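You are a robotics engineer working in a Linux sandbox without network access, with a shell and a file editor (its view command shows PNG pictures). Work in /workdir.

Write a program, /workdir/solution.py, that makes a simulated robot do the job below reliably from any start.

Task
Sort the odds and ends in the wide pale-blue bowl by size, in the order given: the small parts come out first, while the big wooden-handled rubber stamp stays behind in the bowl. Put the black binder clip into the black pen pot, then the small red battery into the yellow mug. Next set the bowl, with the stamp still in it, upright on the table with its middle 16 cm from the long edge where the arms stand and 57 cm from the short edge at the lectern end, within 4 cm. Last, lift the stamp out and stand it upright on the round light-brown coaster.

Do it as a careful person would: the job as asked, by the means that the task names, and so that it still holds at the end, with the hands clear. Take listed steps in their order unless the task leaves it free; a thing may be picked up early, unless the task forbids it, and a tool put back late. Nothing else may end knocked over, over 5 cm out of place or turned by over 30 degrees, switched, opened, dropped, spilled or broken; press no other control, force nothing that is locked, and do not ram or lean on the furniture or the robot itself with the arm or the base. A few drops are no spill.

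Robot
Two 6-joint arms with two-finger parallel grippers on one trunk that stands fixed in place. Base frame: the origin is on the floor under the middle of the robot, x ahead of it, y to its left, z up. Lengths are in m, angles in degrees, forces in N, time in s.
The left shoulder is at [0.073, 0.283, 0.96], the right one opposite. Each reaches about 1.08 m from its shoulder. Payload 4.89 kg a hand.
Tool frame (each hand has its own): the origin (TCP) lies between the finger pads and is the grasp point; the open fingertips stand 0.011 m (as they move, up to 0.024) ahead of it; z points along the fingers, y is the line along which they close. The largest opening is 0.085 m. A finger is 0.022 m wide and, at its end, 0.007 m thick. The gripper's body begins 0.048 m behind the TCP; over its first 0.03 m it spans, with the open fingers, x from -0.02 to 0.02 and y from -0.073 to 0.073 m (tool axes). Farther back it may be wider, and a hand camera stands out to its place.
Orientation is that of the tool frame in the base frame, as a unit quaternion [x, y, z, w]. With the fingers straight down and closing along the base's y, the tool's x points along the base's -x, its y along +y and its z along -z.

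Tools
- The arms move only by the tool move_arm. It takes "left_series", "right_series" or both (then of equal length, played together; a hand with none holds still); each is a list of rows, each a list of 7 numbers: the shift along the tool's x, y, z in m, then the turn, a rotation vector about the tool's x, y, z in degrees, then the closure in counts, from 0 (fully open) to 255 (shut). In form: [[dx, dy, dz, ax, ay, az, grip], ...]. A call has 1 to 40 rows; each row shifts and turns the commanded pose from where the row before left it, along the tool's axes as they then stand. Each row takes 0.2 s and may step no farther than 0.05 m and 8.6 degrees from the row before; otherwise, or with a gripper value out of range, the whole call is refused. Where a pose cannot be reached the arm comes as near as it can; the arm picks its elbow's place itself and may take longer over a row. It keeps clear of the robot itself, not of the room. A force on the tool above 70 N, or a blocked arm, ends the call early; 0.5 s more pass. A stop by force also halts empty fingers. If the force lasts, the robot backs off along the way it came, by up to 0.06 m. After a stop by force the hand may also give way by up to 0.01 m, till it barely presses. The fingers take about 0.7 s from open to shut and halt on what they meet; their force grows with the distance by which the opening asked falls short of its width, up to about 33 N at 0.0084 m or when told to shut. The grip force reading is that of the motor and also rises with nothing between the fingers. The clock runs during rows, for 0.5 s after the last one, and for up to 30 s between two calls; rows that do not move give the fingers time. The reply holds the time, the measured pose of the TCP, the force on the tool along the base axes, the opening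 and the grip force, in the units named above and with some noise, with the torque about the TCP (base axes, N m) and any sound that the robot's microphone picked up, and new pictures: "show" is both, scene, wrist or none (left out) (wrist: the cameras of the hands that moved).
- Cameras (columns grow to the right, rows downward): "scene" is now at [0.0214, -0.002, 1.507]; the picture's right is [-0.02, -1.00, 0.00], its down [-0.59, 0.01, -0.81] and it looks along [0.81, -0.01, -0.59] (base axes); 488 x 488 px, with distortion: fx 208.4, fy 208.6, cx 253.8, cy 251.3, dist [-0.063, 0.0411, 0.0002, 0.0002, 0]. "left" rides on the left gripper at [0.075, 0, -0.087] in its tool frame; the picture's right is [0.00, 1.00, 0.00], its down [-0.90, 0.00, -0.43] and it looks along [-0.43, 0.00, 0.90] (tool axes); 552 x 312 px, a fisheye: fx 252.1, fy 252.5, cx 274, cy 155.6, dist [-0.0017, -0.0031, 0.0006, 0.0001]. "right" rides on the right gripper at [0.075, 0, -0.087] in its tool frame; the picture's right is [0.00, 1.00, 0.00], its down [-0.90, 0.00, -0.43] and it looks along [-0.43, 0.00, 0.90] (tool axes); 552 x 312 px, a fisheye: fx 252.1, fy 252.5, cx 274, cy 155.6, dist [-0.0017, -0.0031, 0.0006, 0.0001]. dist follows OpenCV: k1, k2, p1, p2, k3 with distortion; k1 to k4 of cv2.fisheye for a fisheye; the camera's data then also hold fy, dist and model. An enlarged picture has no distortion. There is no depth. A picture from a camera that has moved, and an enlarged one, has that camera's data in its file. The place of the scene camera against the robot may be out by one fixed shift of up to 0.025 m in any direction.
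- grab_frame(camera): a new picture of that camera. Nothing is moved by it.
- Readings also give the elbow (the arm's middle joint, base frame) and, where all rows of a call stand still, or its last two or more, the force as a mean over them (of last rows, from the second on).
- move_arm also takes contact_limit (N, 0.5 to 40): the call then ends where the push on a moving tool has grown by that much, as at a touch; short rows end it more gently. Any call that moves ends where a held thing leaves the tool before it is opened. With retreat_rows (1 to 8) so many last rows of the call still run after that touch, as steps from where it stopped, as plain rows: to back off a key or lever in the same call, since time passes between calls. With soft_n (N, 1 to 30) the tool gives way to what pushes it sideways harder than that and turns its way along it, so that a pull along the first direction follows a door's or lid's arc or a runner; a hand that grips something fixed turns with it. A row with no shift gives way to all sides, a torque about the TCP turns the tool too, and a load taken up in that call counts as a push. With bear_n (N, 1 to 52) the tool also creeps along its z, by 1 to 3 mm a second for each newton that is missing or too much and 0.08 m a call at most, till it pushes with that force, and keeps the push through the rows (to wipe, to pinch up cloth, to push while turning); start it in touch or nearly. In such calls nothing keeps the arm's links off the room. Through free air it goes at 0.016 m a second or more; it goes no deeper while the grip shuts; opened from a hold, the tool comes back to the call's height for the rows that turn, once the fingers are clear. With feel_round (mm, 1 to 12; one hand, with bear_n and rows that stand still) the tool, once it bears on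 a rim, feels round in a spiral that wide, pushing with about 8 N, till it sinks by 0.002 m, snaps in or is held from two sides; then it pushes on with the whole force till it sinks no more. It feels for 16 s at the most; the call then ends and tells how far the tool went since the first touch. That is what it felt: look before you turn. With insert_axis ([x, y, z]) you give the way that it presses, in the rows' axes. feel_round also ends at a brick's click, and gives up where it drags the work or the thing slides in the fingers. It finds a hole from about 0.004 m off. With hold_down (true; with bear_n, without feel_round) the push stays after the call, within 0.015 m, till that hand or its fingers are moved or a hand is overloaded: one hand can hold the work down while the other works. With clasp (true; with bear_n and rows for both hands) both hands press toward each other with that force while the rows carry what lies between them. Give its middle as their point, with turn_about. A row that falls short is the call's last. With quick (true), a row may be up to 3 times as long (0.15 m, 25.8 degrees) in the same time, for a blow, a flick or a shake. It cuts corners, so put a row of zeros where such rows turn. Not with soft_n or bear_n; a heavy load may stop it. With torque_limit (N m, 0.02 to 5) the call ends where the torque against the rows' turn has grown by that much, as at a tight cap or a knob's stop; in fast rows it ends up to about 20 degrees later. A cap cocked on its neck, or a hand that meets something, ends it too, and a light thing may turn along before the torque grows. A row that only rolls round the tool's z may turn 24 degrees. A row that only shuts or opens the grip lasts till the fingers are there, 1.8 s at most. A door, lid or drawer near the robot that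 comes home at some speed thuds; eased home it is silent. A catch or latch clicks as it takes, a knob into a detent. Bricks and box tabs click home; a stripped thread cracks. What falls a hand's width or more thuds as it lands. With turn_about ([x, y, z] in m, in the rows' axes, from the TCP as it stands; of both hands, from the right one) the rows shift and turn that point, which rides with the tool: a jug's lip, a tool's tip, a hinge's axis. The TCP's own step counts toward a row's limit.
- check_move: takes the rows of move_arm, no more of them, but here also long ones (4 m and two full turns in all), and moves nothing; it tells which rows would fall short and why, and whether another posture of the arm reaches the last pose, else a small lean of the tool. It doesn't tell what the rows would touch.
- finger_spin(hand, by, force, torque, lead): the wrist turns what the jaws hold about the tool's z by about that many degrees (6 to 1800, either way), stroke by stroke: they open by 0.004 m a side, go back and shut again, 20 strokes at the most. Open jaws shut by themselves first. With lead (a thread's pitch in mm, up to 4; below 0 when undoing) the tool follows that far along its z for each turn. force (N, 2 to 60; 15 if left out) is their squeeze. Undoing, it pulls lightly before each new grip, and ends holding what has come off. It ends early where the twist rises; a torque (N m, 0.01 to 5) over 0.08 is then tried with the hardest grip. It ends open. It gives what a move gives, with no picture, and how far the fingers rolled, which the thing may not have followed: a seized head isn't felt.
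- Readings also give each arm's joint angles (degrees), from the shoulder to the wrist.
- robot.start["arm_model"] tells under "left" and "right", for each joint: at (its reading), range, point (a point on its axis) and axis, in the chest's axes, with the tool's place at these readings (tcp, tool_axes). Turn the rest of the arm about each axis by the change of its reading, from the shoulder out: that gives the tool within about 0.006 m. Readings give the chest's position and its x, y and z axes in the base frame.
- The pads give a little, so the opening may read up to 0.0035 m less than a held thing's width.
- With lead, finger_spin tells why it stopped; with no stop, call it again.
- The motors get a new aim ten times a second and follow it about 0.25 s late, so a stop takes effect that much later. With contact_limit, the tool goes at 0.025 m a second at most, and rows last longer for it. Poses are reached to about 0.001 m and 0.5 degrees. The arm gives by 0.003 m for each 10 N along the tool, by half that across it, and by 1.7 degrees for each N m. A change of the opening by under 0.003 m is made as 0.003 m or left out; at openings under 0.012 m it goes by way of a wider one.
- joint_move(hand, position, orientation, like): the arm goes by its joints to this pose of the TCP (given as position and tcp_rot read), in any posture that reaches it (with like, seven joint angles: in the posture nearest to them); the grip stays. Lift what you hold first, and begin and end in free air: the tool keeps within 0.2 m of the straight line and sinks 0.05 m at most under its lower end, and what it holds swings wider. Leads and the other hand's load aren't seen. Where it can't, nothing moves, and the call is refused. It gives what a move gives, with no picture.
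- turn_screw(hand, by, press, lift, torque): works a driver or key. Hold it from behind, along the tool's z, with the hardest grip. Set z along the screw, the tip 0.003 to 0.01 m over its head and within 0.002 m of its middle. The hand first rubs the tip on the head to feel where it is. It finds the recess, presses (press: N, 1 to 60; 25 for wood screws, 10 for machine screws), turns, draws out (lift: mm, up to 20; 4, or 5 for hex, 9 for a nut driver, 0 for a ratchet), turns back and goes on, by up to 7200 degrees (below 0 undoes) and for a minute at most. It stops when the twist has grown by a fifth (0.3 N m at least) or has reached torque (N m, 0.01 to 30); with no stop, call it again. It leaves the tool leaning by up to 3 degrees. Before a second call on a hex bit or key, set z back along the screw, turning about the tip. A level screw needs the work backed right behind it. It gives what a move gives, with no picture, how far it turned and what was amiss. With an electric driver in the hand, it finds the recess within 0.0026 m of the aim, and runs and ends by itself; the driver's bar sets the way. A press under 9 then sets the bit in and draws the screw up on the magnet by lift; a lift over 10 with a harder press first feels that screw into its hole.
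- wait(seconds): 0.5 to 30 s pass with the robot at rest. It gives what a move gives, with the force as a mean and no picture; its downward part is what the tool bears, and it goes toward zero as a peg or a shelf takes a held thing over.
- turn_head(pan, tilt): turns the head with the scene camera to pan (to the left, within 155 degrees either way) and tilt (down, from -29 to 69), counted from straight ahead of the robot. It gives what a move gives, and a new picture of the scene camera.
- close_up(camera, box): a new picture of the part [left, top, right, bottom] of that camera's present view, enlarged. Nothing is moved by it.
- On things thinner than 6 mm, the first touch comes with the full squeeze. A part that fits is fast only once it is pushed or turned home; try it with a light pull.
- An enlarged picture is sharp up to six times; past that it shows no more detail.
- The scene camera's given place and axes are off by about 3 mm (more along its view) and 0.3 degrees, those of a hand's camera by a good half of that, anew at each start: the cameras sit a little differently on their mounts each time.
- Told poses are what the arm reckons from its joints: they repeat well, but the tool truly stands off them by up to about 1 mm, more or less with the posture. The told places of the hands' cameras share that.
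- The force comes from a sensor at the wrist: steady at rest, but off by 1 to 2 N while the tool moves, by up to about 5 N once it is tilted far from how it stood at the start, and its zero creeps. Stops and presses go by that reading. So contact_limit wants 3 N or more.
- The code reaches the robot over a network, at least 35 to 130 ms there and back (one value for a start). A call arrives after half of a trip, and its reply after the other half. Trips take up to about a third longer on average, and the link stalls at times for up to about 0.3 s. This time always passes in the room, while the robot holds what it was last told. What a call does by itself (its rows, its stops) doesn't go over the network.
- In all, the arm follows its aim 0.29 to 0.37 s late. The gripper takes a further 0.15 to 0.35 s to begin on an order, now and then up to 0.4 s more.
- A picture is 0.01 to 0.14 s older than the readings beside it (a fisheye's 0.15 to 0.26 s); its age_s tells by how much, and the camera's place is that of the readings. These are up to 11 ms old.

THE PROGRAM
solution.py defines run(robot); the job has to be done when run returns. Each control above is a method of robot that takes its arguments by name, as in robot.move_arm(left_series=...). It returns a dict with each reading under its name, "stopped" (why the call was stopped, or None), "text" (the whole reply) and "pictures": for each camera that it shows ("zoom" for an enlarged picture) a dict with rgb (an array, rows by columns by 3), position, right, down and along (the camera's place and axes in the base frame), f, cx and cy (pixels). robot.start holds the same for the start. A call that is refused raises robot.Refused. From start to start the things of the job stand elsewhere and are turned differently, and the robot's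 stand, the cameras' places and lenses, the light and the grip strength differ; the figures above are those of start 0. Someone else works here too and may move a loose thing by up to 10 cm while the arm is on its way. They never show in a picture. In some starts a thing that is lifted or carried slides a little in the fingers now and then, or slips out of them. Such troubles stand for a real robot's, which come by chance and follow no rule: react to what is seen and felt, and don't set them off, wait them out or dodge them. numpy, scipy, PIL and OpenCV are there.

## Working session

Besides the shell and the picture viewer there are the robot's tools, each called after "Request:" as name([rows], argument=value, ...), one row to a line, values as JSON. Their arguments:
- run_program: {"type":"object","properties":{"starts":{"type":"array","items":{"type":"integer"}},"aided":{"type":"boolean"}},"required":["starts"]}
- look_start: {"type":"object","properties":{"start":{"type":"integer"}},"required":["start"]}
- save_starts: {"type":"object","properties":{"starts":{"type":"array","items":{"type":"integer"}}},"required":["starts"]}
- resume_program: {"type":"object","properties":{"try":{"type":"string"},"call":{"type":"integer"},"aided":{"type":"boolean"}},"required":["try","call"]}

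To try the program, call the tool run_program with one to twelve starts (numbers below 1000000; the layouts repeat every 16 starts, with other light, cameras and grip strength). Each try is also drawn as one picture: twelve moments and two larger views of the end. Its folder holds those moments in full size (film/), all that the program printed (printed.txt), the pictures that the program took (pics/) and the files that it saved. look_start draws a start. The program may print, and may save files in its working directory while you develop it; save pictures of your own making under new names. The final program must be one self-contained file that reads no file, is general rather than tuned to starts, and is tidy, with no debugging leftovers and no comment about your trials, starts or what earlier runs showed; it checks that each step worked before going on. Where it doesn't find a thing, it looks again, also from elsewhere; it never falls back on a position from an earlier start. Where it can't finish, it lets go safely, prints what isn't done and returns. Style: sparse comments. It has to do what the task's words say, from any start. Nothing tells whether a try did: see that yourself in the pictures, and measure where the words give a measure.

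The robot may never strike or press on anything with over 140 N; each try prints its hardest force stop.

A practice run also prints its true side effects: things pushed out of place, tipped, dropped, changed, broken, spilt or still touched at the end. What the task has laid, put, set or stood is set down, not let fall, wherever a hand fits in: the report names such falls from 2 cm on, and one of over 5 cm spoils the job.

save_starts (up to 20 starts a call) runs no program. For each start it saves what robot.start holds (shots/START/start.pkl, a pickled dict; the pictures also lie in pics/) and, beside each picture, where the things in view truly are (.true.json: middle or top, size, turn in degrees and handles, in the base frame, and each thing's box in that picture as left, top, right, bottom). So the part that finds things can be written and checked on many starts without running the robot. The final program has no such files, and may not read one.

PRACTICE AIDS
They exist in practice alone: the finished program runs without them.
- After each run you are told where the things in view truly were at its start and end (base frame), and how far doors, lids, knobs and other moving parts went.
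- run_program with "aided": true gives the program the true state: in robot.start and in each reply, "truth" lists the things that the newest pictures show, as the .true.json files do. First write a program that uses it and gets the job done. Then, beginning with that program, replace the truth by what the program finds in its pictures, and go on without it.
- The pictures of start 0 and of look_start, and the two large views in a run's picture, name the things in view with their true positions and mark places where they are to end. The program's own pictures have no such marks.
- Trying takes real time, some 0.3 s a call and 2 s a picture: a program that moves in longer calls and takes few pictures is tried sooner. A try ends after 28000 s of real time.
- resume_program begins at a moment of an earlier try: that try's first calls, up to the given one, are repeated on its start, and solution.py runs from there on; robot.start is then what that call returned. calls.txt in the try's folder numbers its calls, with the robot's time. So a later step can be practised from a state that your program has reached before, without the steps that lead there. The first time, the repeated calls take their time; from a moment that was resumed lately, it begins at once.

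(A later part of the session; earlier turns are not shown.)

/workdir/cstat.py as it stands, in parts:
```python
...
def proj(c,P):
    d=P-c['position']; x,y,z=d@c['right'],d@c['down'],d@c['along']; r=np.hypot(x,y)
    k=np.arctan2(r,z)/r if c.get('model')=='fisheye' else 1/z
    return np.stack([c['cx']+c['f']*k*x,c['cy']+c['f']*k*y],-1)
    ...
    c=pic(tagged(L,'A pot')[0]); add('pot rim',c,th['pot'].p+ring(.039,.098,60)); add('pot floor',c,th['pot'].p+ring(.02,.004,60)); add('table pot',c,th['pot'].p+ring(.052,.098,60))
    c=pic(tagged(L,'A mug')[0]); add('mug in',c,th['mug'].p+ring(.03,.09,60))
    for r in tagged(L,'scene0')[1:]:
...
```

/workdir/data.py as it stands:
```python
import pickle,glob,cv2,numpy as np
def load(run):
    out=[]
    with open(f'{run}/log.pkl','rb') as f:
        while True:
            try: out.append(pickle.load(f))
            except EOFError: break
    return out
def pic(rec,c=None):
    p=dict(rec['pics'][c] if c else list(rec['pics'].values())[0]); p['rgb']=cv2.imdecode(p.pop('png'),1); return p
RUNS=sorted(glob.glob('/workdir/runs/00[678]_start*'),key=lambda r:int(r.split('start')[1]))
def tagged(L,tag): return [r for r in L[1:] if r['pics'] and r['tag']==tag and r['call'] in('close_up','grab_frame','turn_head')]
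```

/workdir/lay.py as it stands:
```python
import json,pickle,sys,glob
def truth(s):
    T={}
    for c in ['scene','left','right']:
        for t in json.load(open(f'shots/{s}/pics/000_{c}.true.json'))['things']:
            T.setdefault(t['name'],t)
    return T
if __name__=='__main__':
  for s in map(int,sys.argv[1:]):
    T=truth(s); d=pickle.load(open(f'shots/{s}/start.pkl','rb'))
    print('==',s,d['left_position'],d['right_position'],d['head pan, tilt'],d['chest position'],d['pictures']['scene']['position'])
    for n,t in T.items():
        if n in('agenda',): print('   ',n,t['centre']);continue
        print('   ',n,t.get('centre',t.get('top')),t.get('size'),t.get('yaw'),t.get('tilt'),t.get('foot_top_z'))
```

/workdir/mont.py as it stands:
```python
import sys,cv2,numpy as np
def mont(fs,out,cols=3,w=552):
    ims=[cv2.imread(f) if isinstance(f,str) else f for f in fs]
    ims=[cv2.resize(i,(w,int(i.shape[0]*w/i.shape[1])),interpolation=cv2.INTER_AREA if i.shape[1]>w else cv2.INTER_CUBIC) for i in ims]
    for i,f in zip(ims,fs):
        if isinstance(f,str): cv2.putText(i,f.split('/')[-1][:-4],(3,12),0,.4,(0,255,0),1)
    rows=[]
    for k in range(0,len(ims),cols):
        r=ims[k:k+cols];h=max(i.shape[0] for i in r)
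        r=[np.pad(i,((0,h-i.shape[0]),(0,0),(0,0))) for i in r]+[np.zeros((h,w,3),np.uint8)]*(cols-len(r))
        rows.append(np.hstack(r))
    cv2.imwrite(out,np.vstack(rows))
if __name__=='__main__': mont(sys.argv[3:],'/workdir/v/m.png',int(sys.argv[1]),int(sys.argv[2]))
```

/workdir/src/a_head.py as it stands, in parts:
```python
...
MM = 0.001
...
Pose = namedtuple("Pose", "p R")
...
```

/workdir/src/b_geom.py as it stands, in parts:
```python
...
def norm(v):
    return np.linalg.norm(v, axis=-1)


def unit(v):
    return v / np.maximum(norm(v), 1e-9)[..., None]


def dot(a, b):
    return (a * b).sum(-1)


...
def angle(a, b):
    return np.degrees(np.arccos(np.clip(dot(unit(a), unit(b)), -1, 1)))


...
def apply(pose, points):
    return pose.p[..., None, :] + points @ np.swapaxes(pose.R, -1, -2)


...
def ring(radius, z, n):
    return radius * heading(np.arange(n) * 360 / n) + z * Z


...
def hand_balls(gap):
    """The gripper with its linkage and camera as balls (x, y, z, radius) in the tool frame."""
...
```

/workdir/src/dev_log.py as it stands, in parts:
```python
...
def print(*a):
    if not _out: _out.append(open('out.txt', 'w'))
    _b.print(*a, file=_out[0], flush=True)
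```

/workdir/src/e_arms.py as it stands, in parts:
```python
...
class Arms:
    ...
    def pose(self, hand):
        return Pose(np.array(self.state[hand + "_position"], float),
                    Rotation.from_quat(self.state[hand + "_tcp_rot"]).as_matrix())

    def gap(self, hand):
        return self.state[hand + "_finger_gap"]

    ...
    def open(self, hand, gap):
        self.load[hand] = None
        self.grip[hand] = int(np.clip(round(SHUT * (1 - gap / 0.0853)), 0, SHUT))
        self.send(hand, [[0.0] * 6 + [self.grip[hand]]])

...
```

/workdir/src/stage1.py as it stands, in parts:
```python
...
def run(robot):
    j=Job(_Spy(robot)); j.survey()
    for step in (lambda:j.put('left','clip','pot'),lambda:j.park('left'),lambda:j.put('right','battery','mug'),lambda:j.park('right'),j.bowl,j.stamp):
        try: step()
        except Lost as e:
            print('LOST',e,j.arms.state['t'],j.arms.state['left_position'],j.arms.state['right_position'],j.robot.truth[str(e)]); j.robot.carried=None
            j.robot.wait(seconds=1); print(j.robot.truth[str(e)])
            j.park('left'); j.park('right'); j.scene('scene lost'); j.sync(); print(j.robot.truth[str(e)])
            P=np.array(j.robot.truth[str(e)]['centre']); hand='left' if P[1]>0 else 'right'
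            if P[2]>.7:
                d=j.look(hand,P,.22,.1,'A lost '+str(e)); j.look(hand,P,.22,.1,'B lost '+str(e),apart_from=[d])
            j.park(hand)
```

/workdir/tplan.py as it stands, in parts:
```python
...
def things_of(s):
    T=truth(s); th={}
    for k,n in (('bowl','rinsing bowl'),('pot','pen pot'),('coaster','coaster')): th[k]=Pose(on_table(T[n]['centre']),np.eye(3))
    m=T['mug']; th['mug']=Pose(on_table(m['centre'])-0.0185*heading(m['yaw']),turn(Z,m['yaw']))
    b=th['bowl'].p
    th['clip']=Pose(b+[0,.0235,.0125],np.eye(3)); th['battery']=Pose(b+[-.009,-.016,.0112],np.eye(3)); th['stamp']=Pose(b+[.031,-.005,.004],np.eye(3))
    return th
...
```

View /workdir/v/m.png

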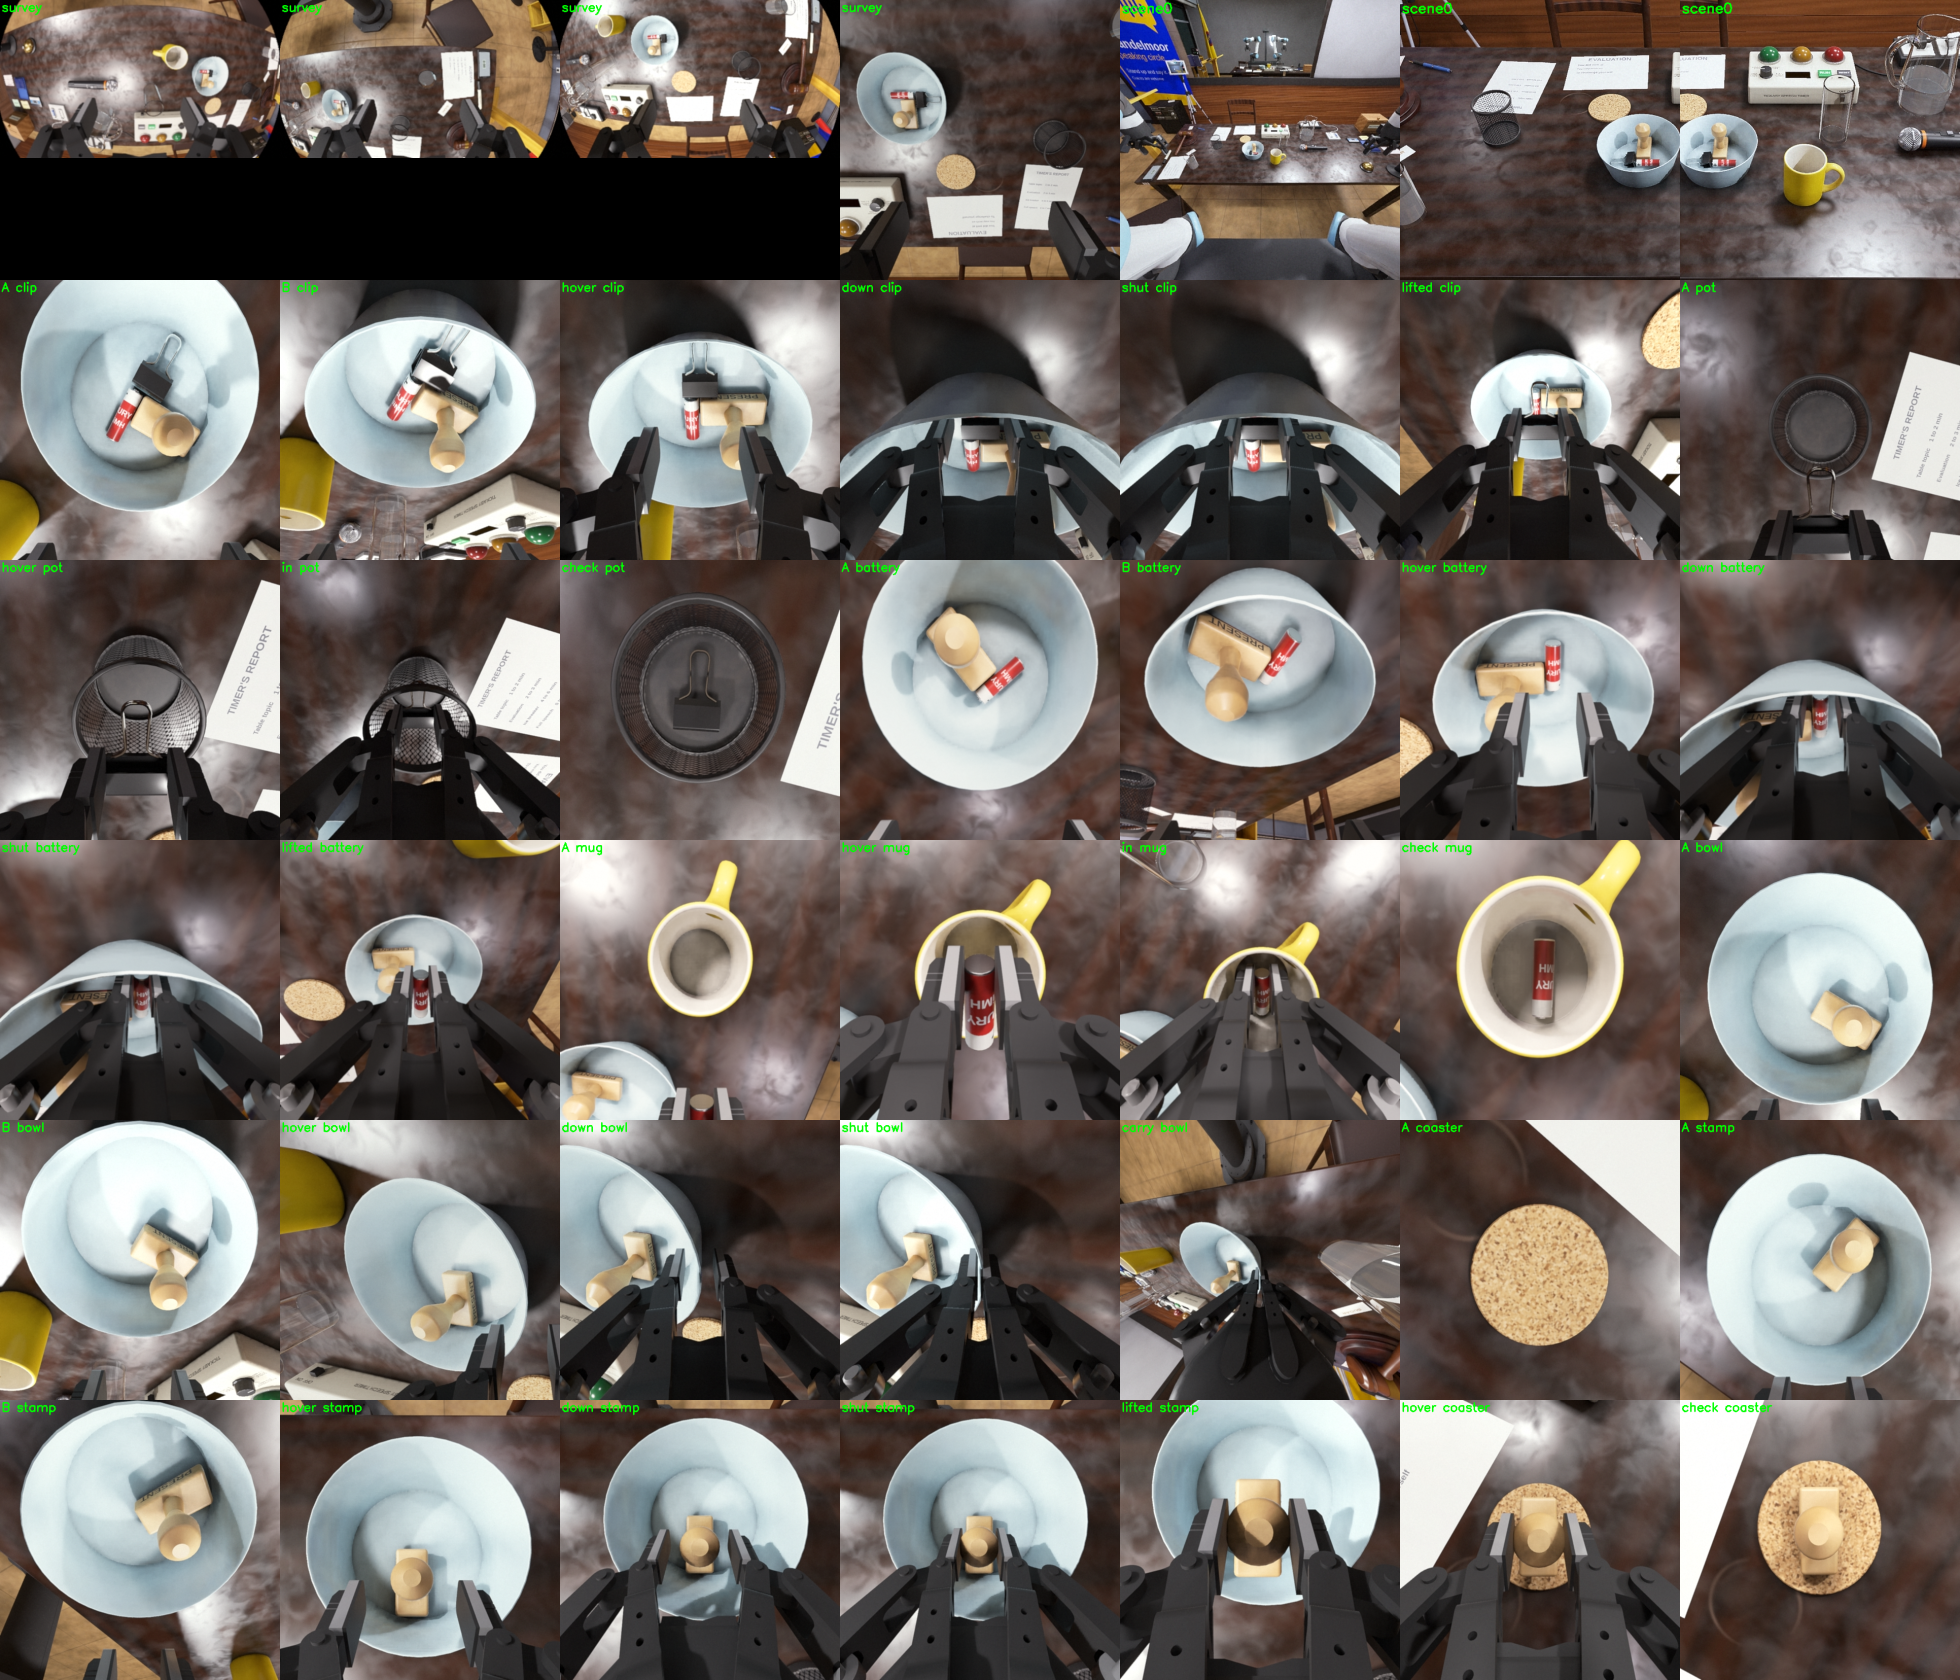

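```bash
cd /workdir && sed -i "s/^    c=pic(tagged(L,'A mug')\[0\]); add/    if tagged(L,'A mug'): c=pic(tagged(L,'A mug')[0]); add/" cstat.py && python cstat.py
```

```text
red            lum [ 74.  95. 116. 157. 195.] a [0.33 0.51 0.99 1.15 1.28] b [-0.06 -0.01  0.04  0.08  0.14]
knob           lum [113. 159. 202. 230. 243.] a [0.01 0.04 0.09 0.16 0.25] b [0.11 0.15 0.22 0.32 0.39]
base           lum [157. 180. 205. 229. 244.] a [0.   0.03 0.07 0.14 0.2 ] b [0.1  0.15 0.21 0.3  0.38]
bowl           lum [123. 150. 200. 237. 256.] a [-0.17 -0.13 -0.09 -0.05 -0.  ] b [-0.07 -0.04 -0.01  0.01  0.05]
table near     lum [ 48.  62.  93. 191. 250.] a [-0.04  0.01  0.14  0.28  0.38] b [-0.05 -0.    0.05  0.15  0.23]
clip           lum [42. 49. 55. 67. 78.] a [-0.06 -0.03  0.02  0.07  0.16] b [-0.09 -0.05 -0.01  0.05  0.1 ]
coaster        lum [133. 160. 181. 209. 252.] a [0.   0.08 0.15 0.22 0.3 ] b [0.08 0.22 0.3  0.37 0.43]
table coaster  lum [ 34.  51.  67. 106. 159.] a [0.02 0.08 0.17 0.28 0.41] b [-0.03  0.01  0.08  0.16  0.25]
pot rim        lum [ 34.  47.  68.  94. 126.] a [-0.04  0.    0.06  0.15  0.28] b [-0.06 -0.03  0.01  0.08  0.16]
pot floor      lum [ 61.  80.  88. 114. 129.] a [-0.04 -0.02  0.04  0.07  0.15] b [-0.06 -0.04  0.    0.05  0.08]
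table pot      lum [ 39.  53.  73. 103. 187.] a [-0.01  0.08  0.17  0.29  0.41] b [-0.04  0.01  0.07  0.15  0.24]
mug in         lum [151. 175. 208. 237. 254.] a [-0.06 -0.01  0.01  0.05  0.07] b [-0.01  0.02  0.05  0.08  0.13]
S bowl         lum [188. 199. 218. 234. 247.] a [-0.22 -0.1  -0.07 -0.04  0.03] b [-0.06 -0.04 -0.01  0.03  0.13]
S mug          lum [ 74. 100. 113. 125. 153.] a [0.05 0.14 0.19 0.22 0.27] b [1.11 1.94 2.16 2.33 2.54]
V coaster      lum [ 46. 166. 195. 234. 242.] a [0.02 0.04 0.1  0.15 0.25] b [0.1  0.18 0.23 0.33 0.35]
V bowl         lum [150. 170. 200. 240. 259.] a [-0.15 -0.11 -0.07 -0.03  0.01] b [-0.05 -0.03 -0.01  0.02  0.04]
V floor        lum [ 82. 104. 137. 170. 207.] a [0.06 0.1  0.17 0.24 0.33] b [0.06 0.14 0.26 0.41 0.5 ]
V floor2       lum [ 42. 110. 130. 175. 203.] a [0.1  0.17 0.25 0.31 0.36] b [0.29 0.36 0.42 0.85 0.98]
V table        lum [ 51.  73. 106. 151. 200.] a [-0.01  0.04  0.11  0.23  0.3 ] b [-0.05 -0.02  0.03  0.11  0.17]
```

```bash
cd /workdir && cat > t1.py <<'E'
from data import *
from mont import mont
import sys
tags=sys.argv[3:]
ims=[]
for s,run in enumerate(RUNS):
  L=load(run)
  for tag in tags:
    t,_,k=tag.partition(':')
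    rs=tagged(L,t)
    if not rs: continue
    p=pic(rs[int(k or 0)]); im=p['rgb'][...,::-1].copy(); cv2.putText(im,str(s),(3,22),0,.8,(0,255,0),2); ims.append(im)
mont(ims,'v/m.png',int(sys.argv[1]),int(sys.argv[2]))
E
python t1.py 4 480 'survey:3'
```

```text
(no output)
```

View /workdir/v/m.png

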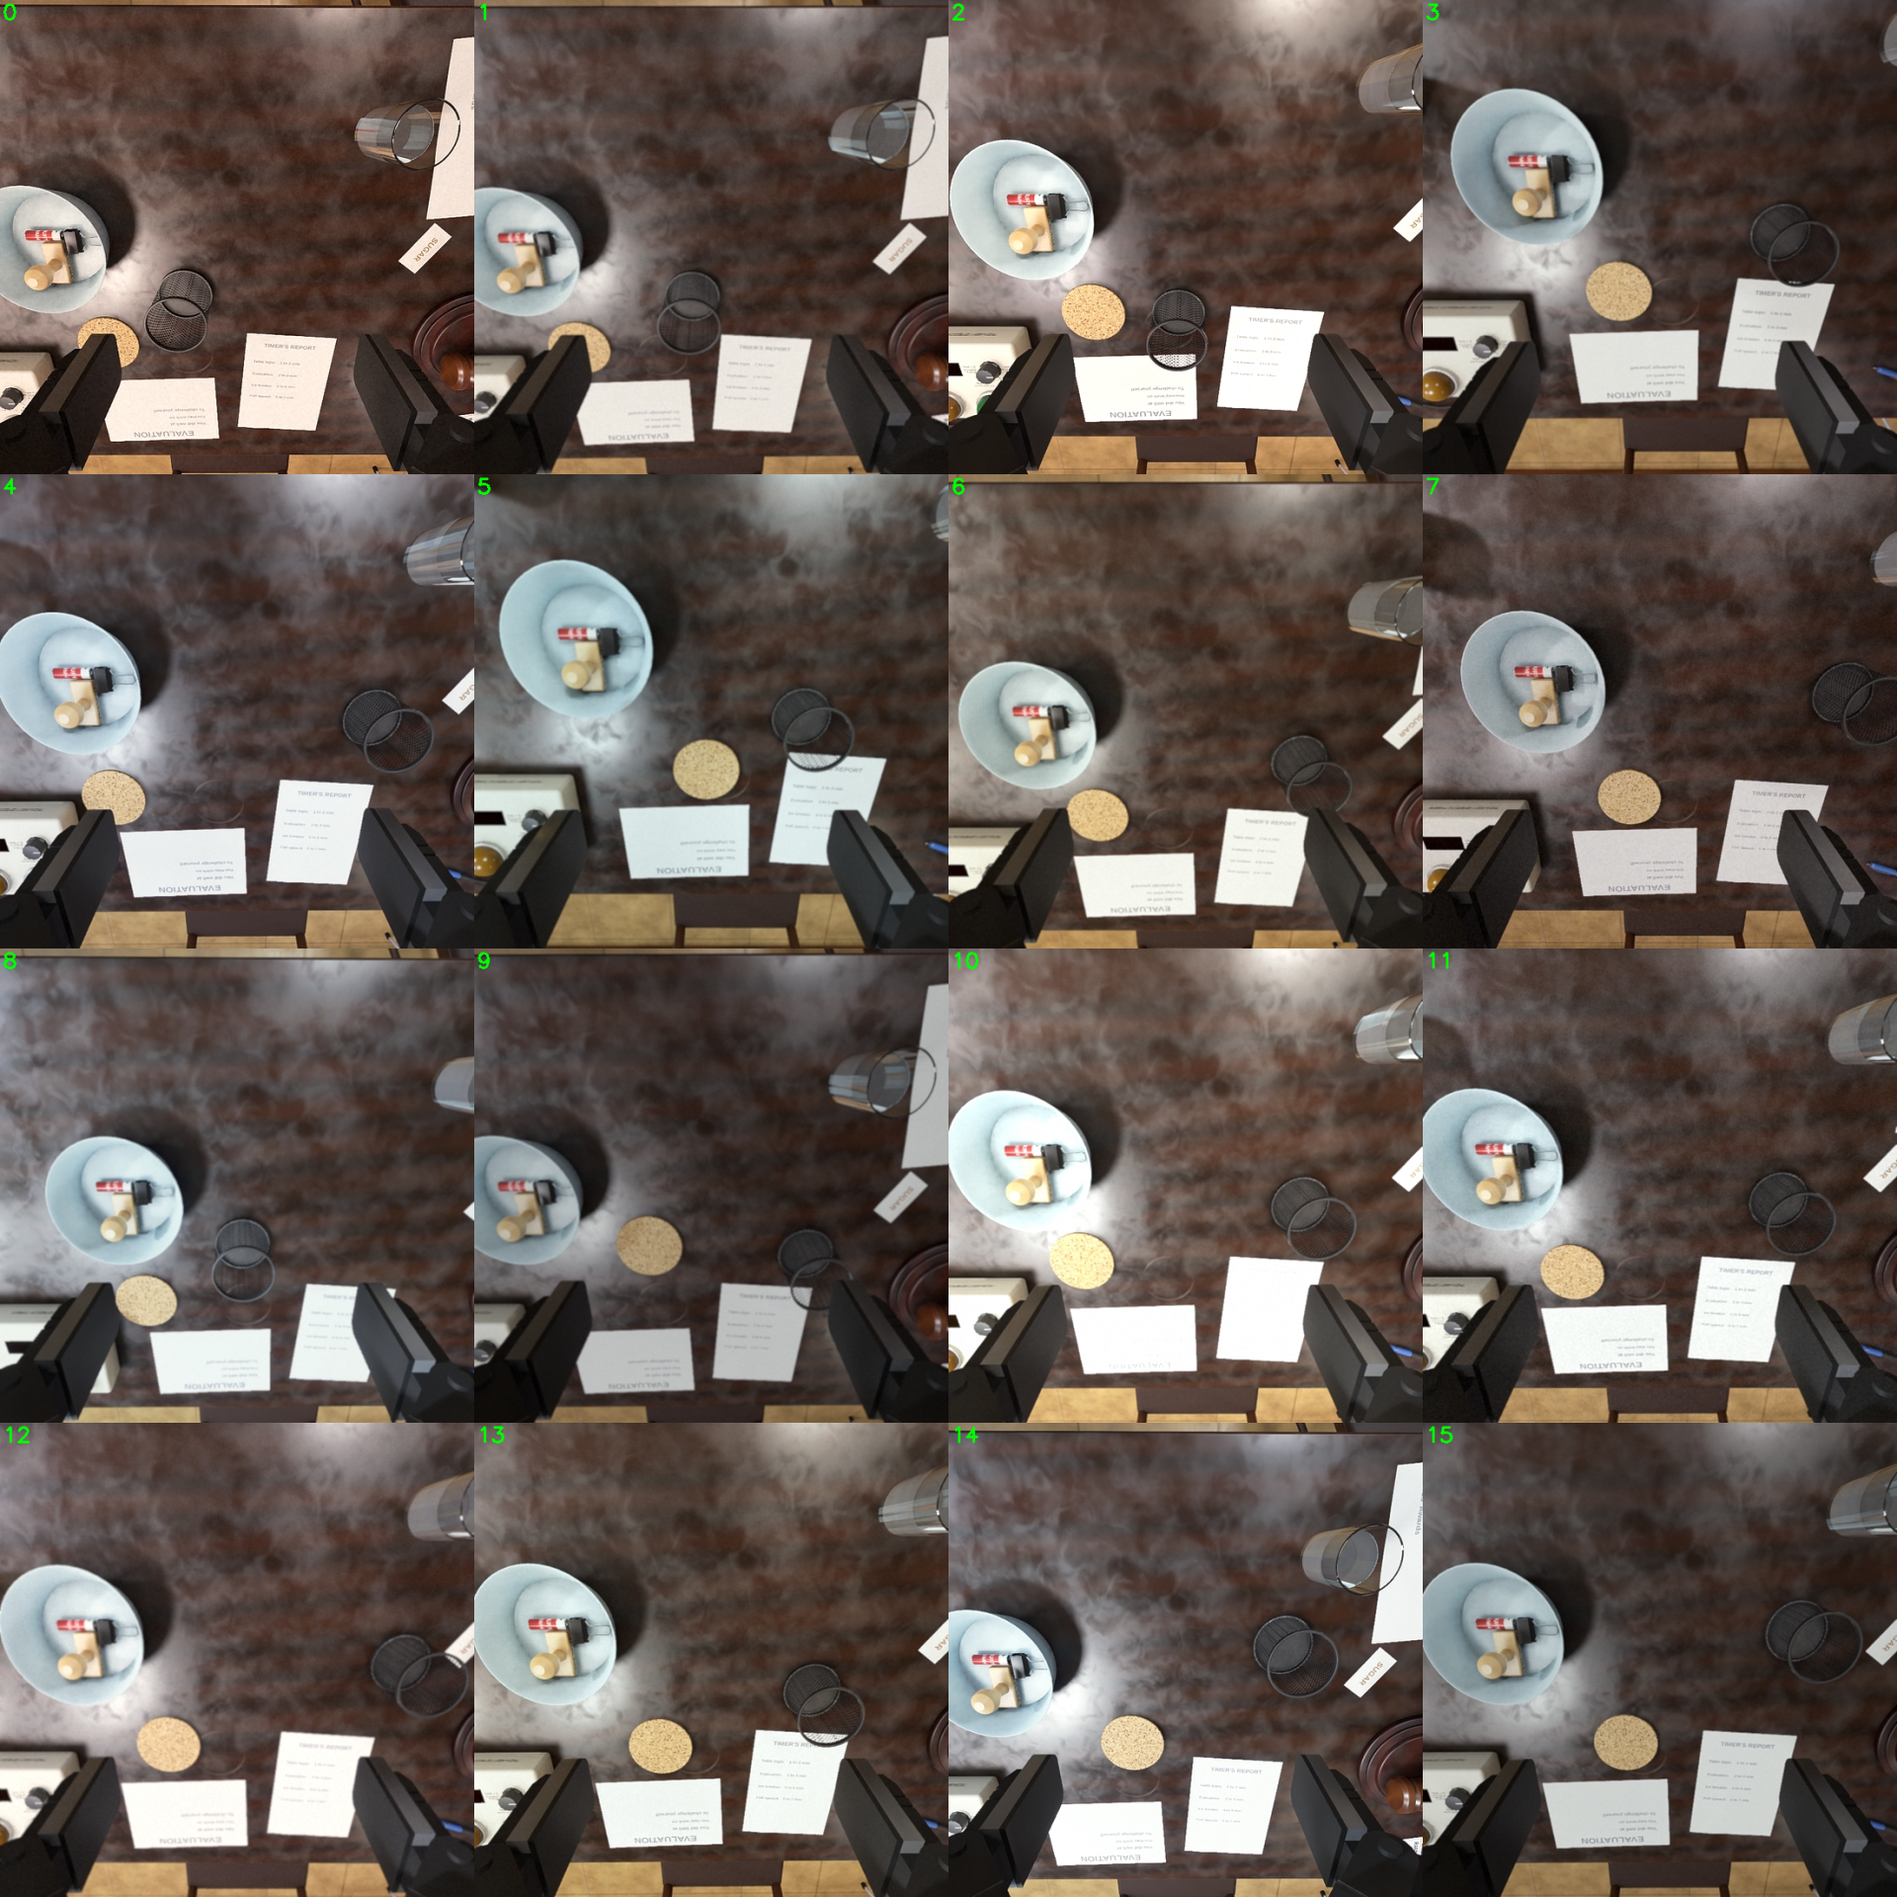

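```bash
cd /workdir && cat > t2.py <<'E'
from data import *
from mont import mont
ims=[]
for s,tag in [(0,'A clip'),(0,'B clip'),(2,'B clip'),(2,'hover clip'),(9,'A clip'),(10,'B clip'),(5,'check pot'),(8,'check pot'),(13,'check pot'),(7,'B stamp'),(4,'A lost stamp'),(4,'B lost battery')]:
    p=pic(tagged(load(RUNS[s]),tag)[0]); im=p['rgb'][...,::-1]; im=im[110:440,110:440].copy(); im=cv2.resize(im,(495,495),interpolation=cv2.INTER_CUBIC); cv2.putText(im,f'{s} {tag}',(3,22),0,.8,(0,255,0),2); ims.append(im)
mont(ims,'v/m.png',4,495)
E
python t2.py
```

```text
(no output)
```

View /workdir/v/m.png

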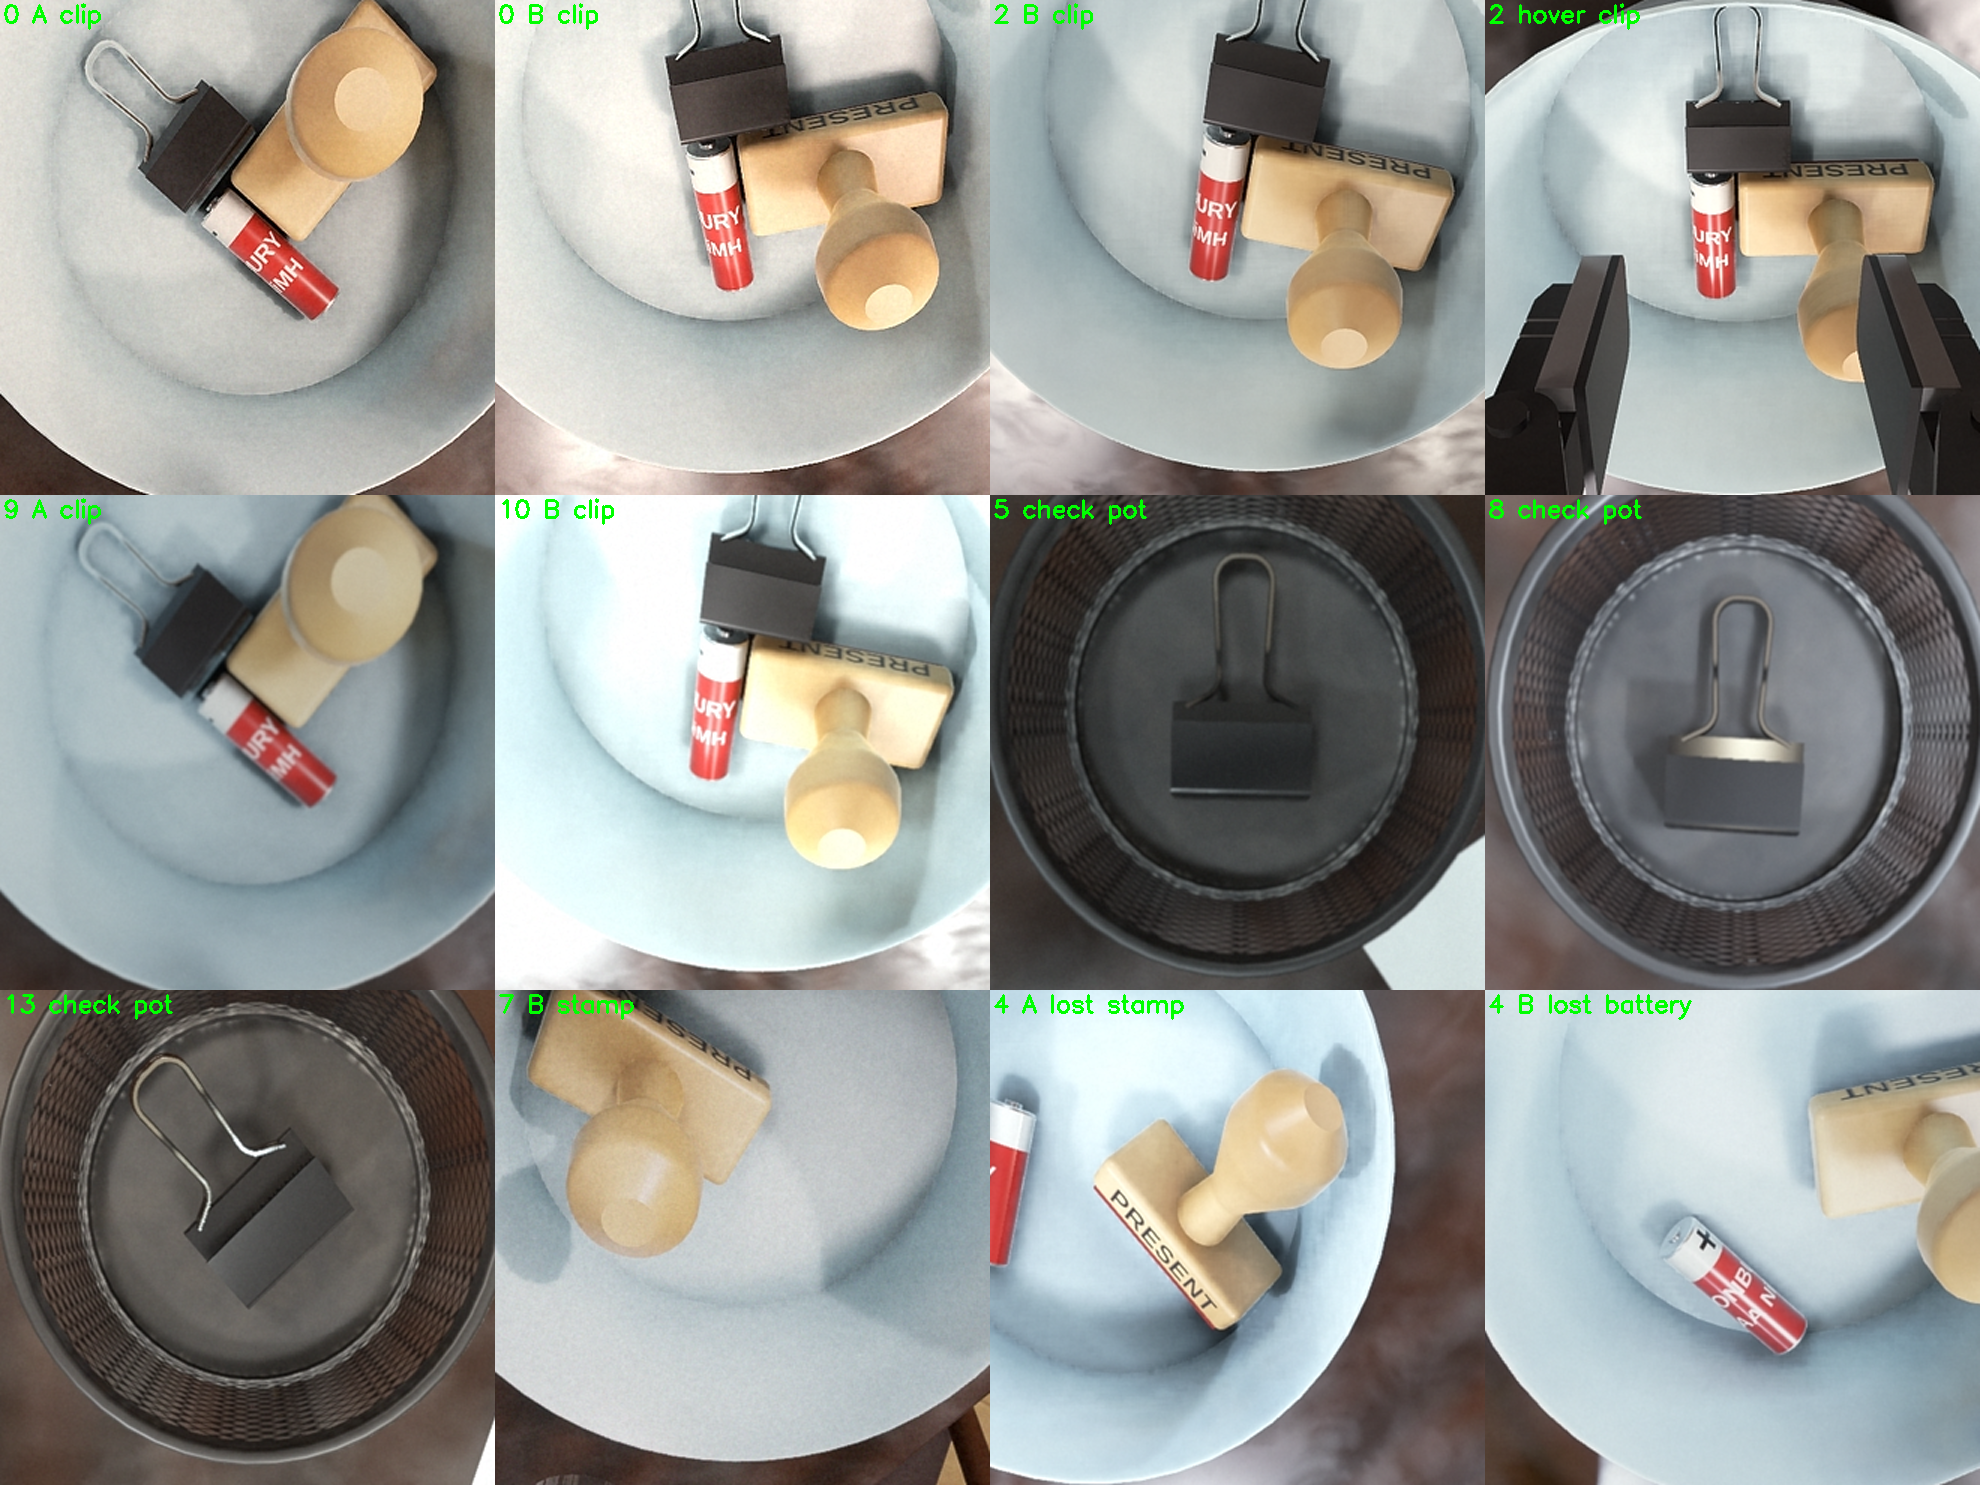

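```bash
cd /workdir && cat > src/c_vision.py <<'E'
# ---------------------------------------------------------------- pictures

def ramp(x, zero, one):
    return np.clip((x - zero) / (one - zero), 0, 1)


def colour_maps(rgb):
    r, g, b = np.moveaxis(cv2.GaussianBlur(rgb, (0, 0), 1.2) + 4, -1, 0)
    light, redness, warmth = (r + g + b) / 3, np.log(r / g), np.log(g / b)
    wood = ramp(g - b, 12, 26) * ramp(warmth, 0.95, 0.65) * ramp(redness, 0.55, 0.35)
    red = ramp(redness, 0.35, 0.65) * ramp(r, 45, 75)
    pale = ramp(light, 85, 135) * ramp(r - b, 45, 22)
    return {"wood": wood, "red": red, "pale": pale, "blue": ramp(light, 70, 120) * ramp(r - b, 12, -8),
            "yellow": ramp(warmth, 0.45, 0.8) * ramp(redness, 0.5, 0.3) * ramp(g, 35, 60),
            "black": ramp(light, 150, 95) * ramp(redness, 0.22, 0.08), "bare": 1 - wood}


def edge_map(rgb):
    """Thin edges as vectors at twice their angle, so that clutter cancels when it is blurred."""
    image = np.log(cv2.GaussianBlur(rgb, (0, 0), 1.2) + 25)
    dx, dy = cv2.Sobel(image, -1, 1, 0, scale=1 / 8), cv2.Sobel(image, -1, 0, 1, scale=1 / 8)
    cos, sin = (dx * dx - dy * dy).mean(-1), (2 * dx * dy).mean(-1)
    power = np.hypot(cos, sin) + 1e-12
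    normal = np.arctan2(sin, cos) / 2
    nx, ny = np.cos(normal), np.sin(normal)
    v, u = np.indices(power.shape, np.float32)
    crest = np.all([power >= cv2.remap(power, u + k * nx, v + k * ny, cv2.INTER_LINEAR) for k in (-1, 1)], 0)
    weight = crest * ramp(np.sqrt(power), 0.003, 0.018) * np.maximum(np.abs(nx), np.abs(ny)) ** -1
    return np.dstack([cos, sin]) * (-weight / power)[..., None]


class Picture:
    """An enlarged, and so undistorted, picture; hidden holds balls that block the view."""

    def __init__(self, data, hidden=None):
        self.position, self.f = np.array(data["position"], float), data["f"]
        self.lens = np.array([[self.f, 0, data["cx"]], [0, self.f, data["cy"]], [0, 0, 1]]) @ np.array(
            [data["right"], data["down"], data["along"]])
        self.rgb = data["rgb"].astype(np.float32)
        self.colours, self.edges, self.blurred = colour_maps(self.rgb), edge_map(self.rgb), {}
        self.free = np.ones(self.rgb.shape[:2], np.float32)
        for ball in hidden if hidden is not None else ():
            u, v, depth = self.lens @ (ball[:3] - self.position)
            if depth > 0.02:
                radius = self.f * (ball[3] + 0.002) * norm(ball[:3] - self.position) / depth ** 2
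                cv2.circle(self.free, (int(u / depth), int(v / depth)), int(radius), 0, -1)

    def project(self, points):
        h = ((points - self.position) @ self.lens.T).astype(np.float32)
        return h[..., :2] / np.maximum(h[..., 2:], 0.01)

    def sample(self, field, uv):
        flat = uv.reshape(-1, 2)
        padded = np.resize(flat, (len(flat) // 1024 + 1, 1024, 2))
        values = cv2.remap(field, padded, None, cv2.INTER_LINEAR)
        return values.reshape(-1, *field.shape[2:])[:len(flat)].reshape(uv.shape[:-1] + field.shape[2:])

    def field(self, kind, sigma):
        sigma = 2 ** (round(2 * np.log2(np.clip(sigma, 1, 32))) / 2)
        if (kind, sigma) not in self.blurred:
            if kind == "edges":
                lines = cv2.GaussianBlur(self.edges * self.free[..., None], (0, 0), sigma) * sigma * 2.5
                field = np.dstack([lines / np.maximum(norm(lines), 1)[..., None], self.free])
            else:
                field = np.dstack([cv2.GaussianBlur(self.colours[kind], (0, 0), sigma) * self.free, self.free])
            self.blurred[kind, sigma] = field.astype(np.float32)
        return self.blurred[kind, sigma]


# ---------------------------------------------------------------- what the things look like

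Lines = namedtuple("Lines", "at along left right kind")
Patch = namedtuple("Patch", "colour at normal")
Looks = namedtuple("Looks", "lines patches")
SMOOTH, RIDGE, GROOVE, WIRE = range(4)


def strokes(starts, ends, left, right, kinds, step):
    counts = np.round(norm(ends - starts) / step + 0.3).astype(int)
    i = np.repeat(np.arange(len(counts)), counts)
    k = (np.arange(len(i)) - (np.cumsum(counts) - counts)[i] + 0.5) / counts[i]
    return Lines(starts[i] + k[:, None] * (ends - starts)[i], unit(ends - starts)[i], left[i], right[i], kinds[i])


def loft(section, profile, colours, step, axes=np.eye(3)):
    """A solid of scaled copies of the section, at the (scale, height) steps of the profile; all in mm."""
    section = np.array(section, float)
    rings = np.array([np.column_stack([section * scale, np.full(len(section), z)]) for scale, z in profile]) @ axes * MM
    ahead = np.roll(rings, -1, 1)
    normal = unit(np.cross(unit(ahead[1:] - rings[:-1]), unit(rings[1:] - ahead[:-1])))
    middle = (rings[1:] + rings[:-1] + ahead[1:] + ahead[:-1]) / 4
    joins = [(rings[1:-1], ahead[1:-1], normal[:-1], normal[1:], middle[1:] - middle[:-1]),
             (rings[:-1], rings[1:], np.roll(normal, 1, 1), normal, middle - np.roll(middle, 1, 1))]
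    starts, ends, left, right, across = (np.vstack([a.reshape(-1, 3) for a in both]) for both in zip(*joins))
    bend = angle(left, right)
    kinds = np.where(bend < 35, SMOOTH, np.where(dot(left, across) < 0, RIDGE, GROOVE))
    keep = (bend > 1) & ((kinds != SMOOTH) | (dot(left, across) < 0))
    patches = []
    for band, colour in enumerate(colours):
        if colour:
            low, high = (rings[band] + ahead[band]) / 2, (rings[band + 1] + ahead[band + 1]) / 2
            spots = strokes(low, high, normal[band], normal[band], np.zeros(len(low)), 2 * step * MM)
            patches.append(Patch(colour, spots.at, spots.left))
    return Looks(strokes(starts[keep], ends[keep], left[keep], right[keep], kinds[keep], step * MM), patches)


def wire(points, step):
    p = np.array(points) * MM
    return Looks(strokes(p[:-1], p[1:], 0 * p, 0 * p, np.full(len(p), WIRE), step * MM), [])


def joined(*parts):
    patches = [patch for part in parts for patch in part.patches]
    merged = [Patch(colour, *(np.vstack(a) for a in zip(*(p[1:] for p in patches if p.colour == colour))))
              for colour in sorted({p.colour for p in patches})]
    return Looks(Lines(*(np.concatenate(a) for a in zip(*(part.lines for part in parts)))), merged)


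def circle(n):
    return ring(1, 0, n)[:, :2]


LOOP = [(-6.4, 15, 0), (-6.4, 37, 0), (-3.5, 40.5, 0), (3.5, 40.5, 0), (6.4, 37, 0), (6.4, 15, 0)]
LOOKS = {
    "bowl": joined(loft(circle(36), [(0, 0), (68, 0), (85.5, 64), (81.5, 64), (74, 35), (65.5, 4), (0, 4)],
                        [None, "blue", None, "blue"], 15)),
    "pot": joined(loft(circle(32), [(38, 94), (38, 90), (41, 90), (41, 98), (38, 98), (38, 94)], [None, "black", "black"], 8),
                  loft(circle(32), [(0, 0), (41, 0), (41, 11), (38, 11), (38, 4), (0, 4)], [None] * 4 + ["black"], 8)),
    "mug": joined(loft(circle(32), [(0, 0), (39, 0), (39, 95), (34.5, 95), (34.5, 70)], [None, "yellow", None, "pale"], 8)),
    "coaster": joined(loft(circle(32), [(0, 0), (50, 0), (50, 6), (0, 6)], [None, None, "wood"], 10)),
    "stamp": joined(loft([(31, -15), (31, 15), (-31, 15), (-31, -15)], [(0, 0), (1, 0), (1, 17), (0, 17)],
                         [None, "wood", "wood"], 3),
                    loft(circle(16), [(8, 17), (6.5, 35), (14.5, 57), (15, 66), (6, 77), (0, 77)], ["wood"] * 5, 4)),
    "battery": joined(loft(circle(16), [(0, -25), (7.15, -25), (7.15, 13), (7.15, 23), (0, 23)],
                           [None, "red", "pale"], 2, np.array([Z, X, Y]))),
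    "clip": joined(loft([(-12, -8.5), (4, -7), (11.5, 0), (4, 7), (-12, 8.5)], [(0, -16), (1, -16), (1, 16), (0, 16)],
                        ["black"] * 3, 2, np.array([Y, Z, X])), wire(LOOP, 2)),
}
E
cat > vis.py <<'E'
import time
from data import *
from mont import mont
for f in ['a_head','b_geom','c_vision','d_plan']: exec(open(f'/workdir/src/{f}.py').read())
from tplan import things_of
np.set_printoptions(precision=1,suppress=True,linewidth=160)
def armpose(rec,hand): 
    r=rec['reply']; return Pose(np.array(r[hand+'_position']),Rotation.from_quat(r[hand+'_tcp_rot']).as_matrix())
def picture(L,rec):
    cam=rec['kw']['camera']; hid=None
    if cam!='scene':
        for q in L[:rec['n']+1][::-1]:
            if cam+'_position' in q['reply']: break
        b=hand_balls(q['reply'][cam+'_finger_gap']); b=b[b[:,0]<.05]; hid=np.column_stack([apply(armpose(q,cam),b[:,:3]),b[:,3]])
    return Picture(pic(rec),hid)
def draw(P,things,im=None,k=2,col=(0,255,0)):
    if im is None: im=cv2.resize((P.rgb*(.6+.4*P.free[...,None]))[...,::-1].astype(np.uint8),None,fx=k,fy=k,interpolation=cv2.INTER_CUBIC)
    for n,pose in things.items():
        l=LOOKS[n].lines; v=(P.position-pose.p)@pose.R-l.at; a,b=dot(v,l.left)>0,dot(v,l.right)>0
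        vis=np.choose(l.kind,[a!=b,a|b,a&b,a|True])
        for u in P.project(apply(pose,l.at[vis])): cv2.circle(im,tuple(int(x) for x in ((u+.5)*k-.5)*8),8,col,-1,cv2.LINE_AA,3)
    return im
def edgeim(P):
    m=np.clip(norm(P.edges),0,1); return (np.dstack([m,m,m])*255).astype(np.uint8)
E
cat > t2.py <<'E'
from vis import *
for n,l in LOOKS.items(): print(n,len(l.lines.at),[(p.colour,len(p.at)) for p in l.patches])
ims=[]
for s,tag in [(2,'B clip'),(9,'A clip'),(3,'hover pot'),(3,'check mug')]:
    L=load(RUNS[s]); t=time.time(); P=picture(L,tagged(L,tag)[0]); print(time.time()-t)
    ims.append(draw(P,things_of(s)))
    if tag in('A clip','hover pot'): ims.append(edgeim(P))
mont(ims,'v/m.png',3,660)
E
python t2.py
```

```text
bowl 324 [('blue', 144)]
pot 352 [('black', 128)]
mug 480 [('pale', 64), ('yellow', 192)]
coaster 96 [('wood', 96)]
stamp 516 [('wood', 188)]
battery 448 [('pale', 48), ('red', 160)]
clip 182 [('black', 62)]
0.12401938438415527
0.0619807243347168
0.0455477237701416
0.04364728927612305
```

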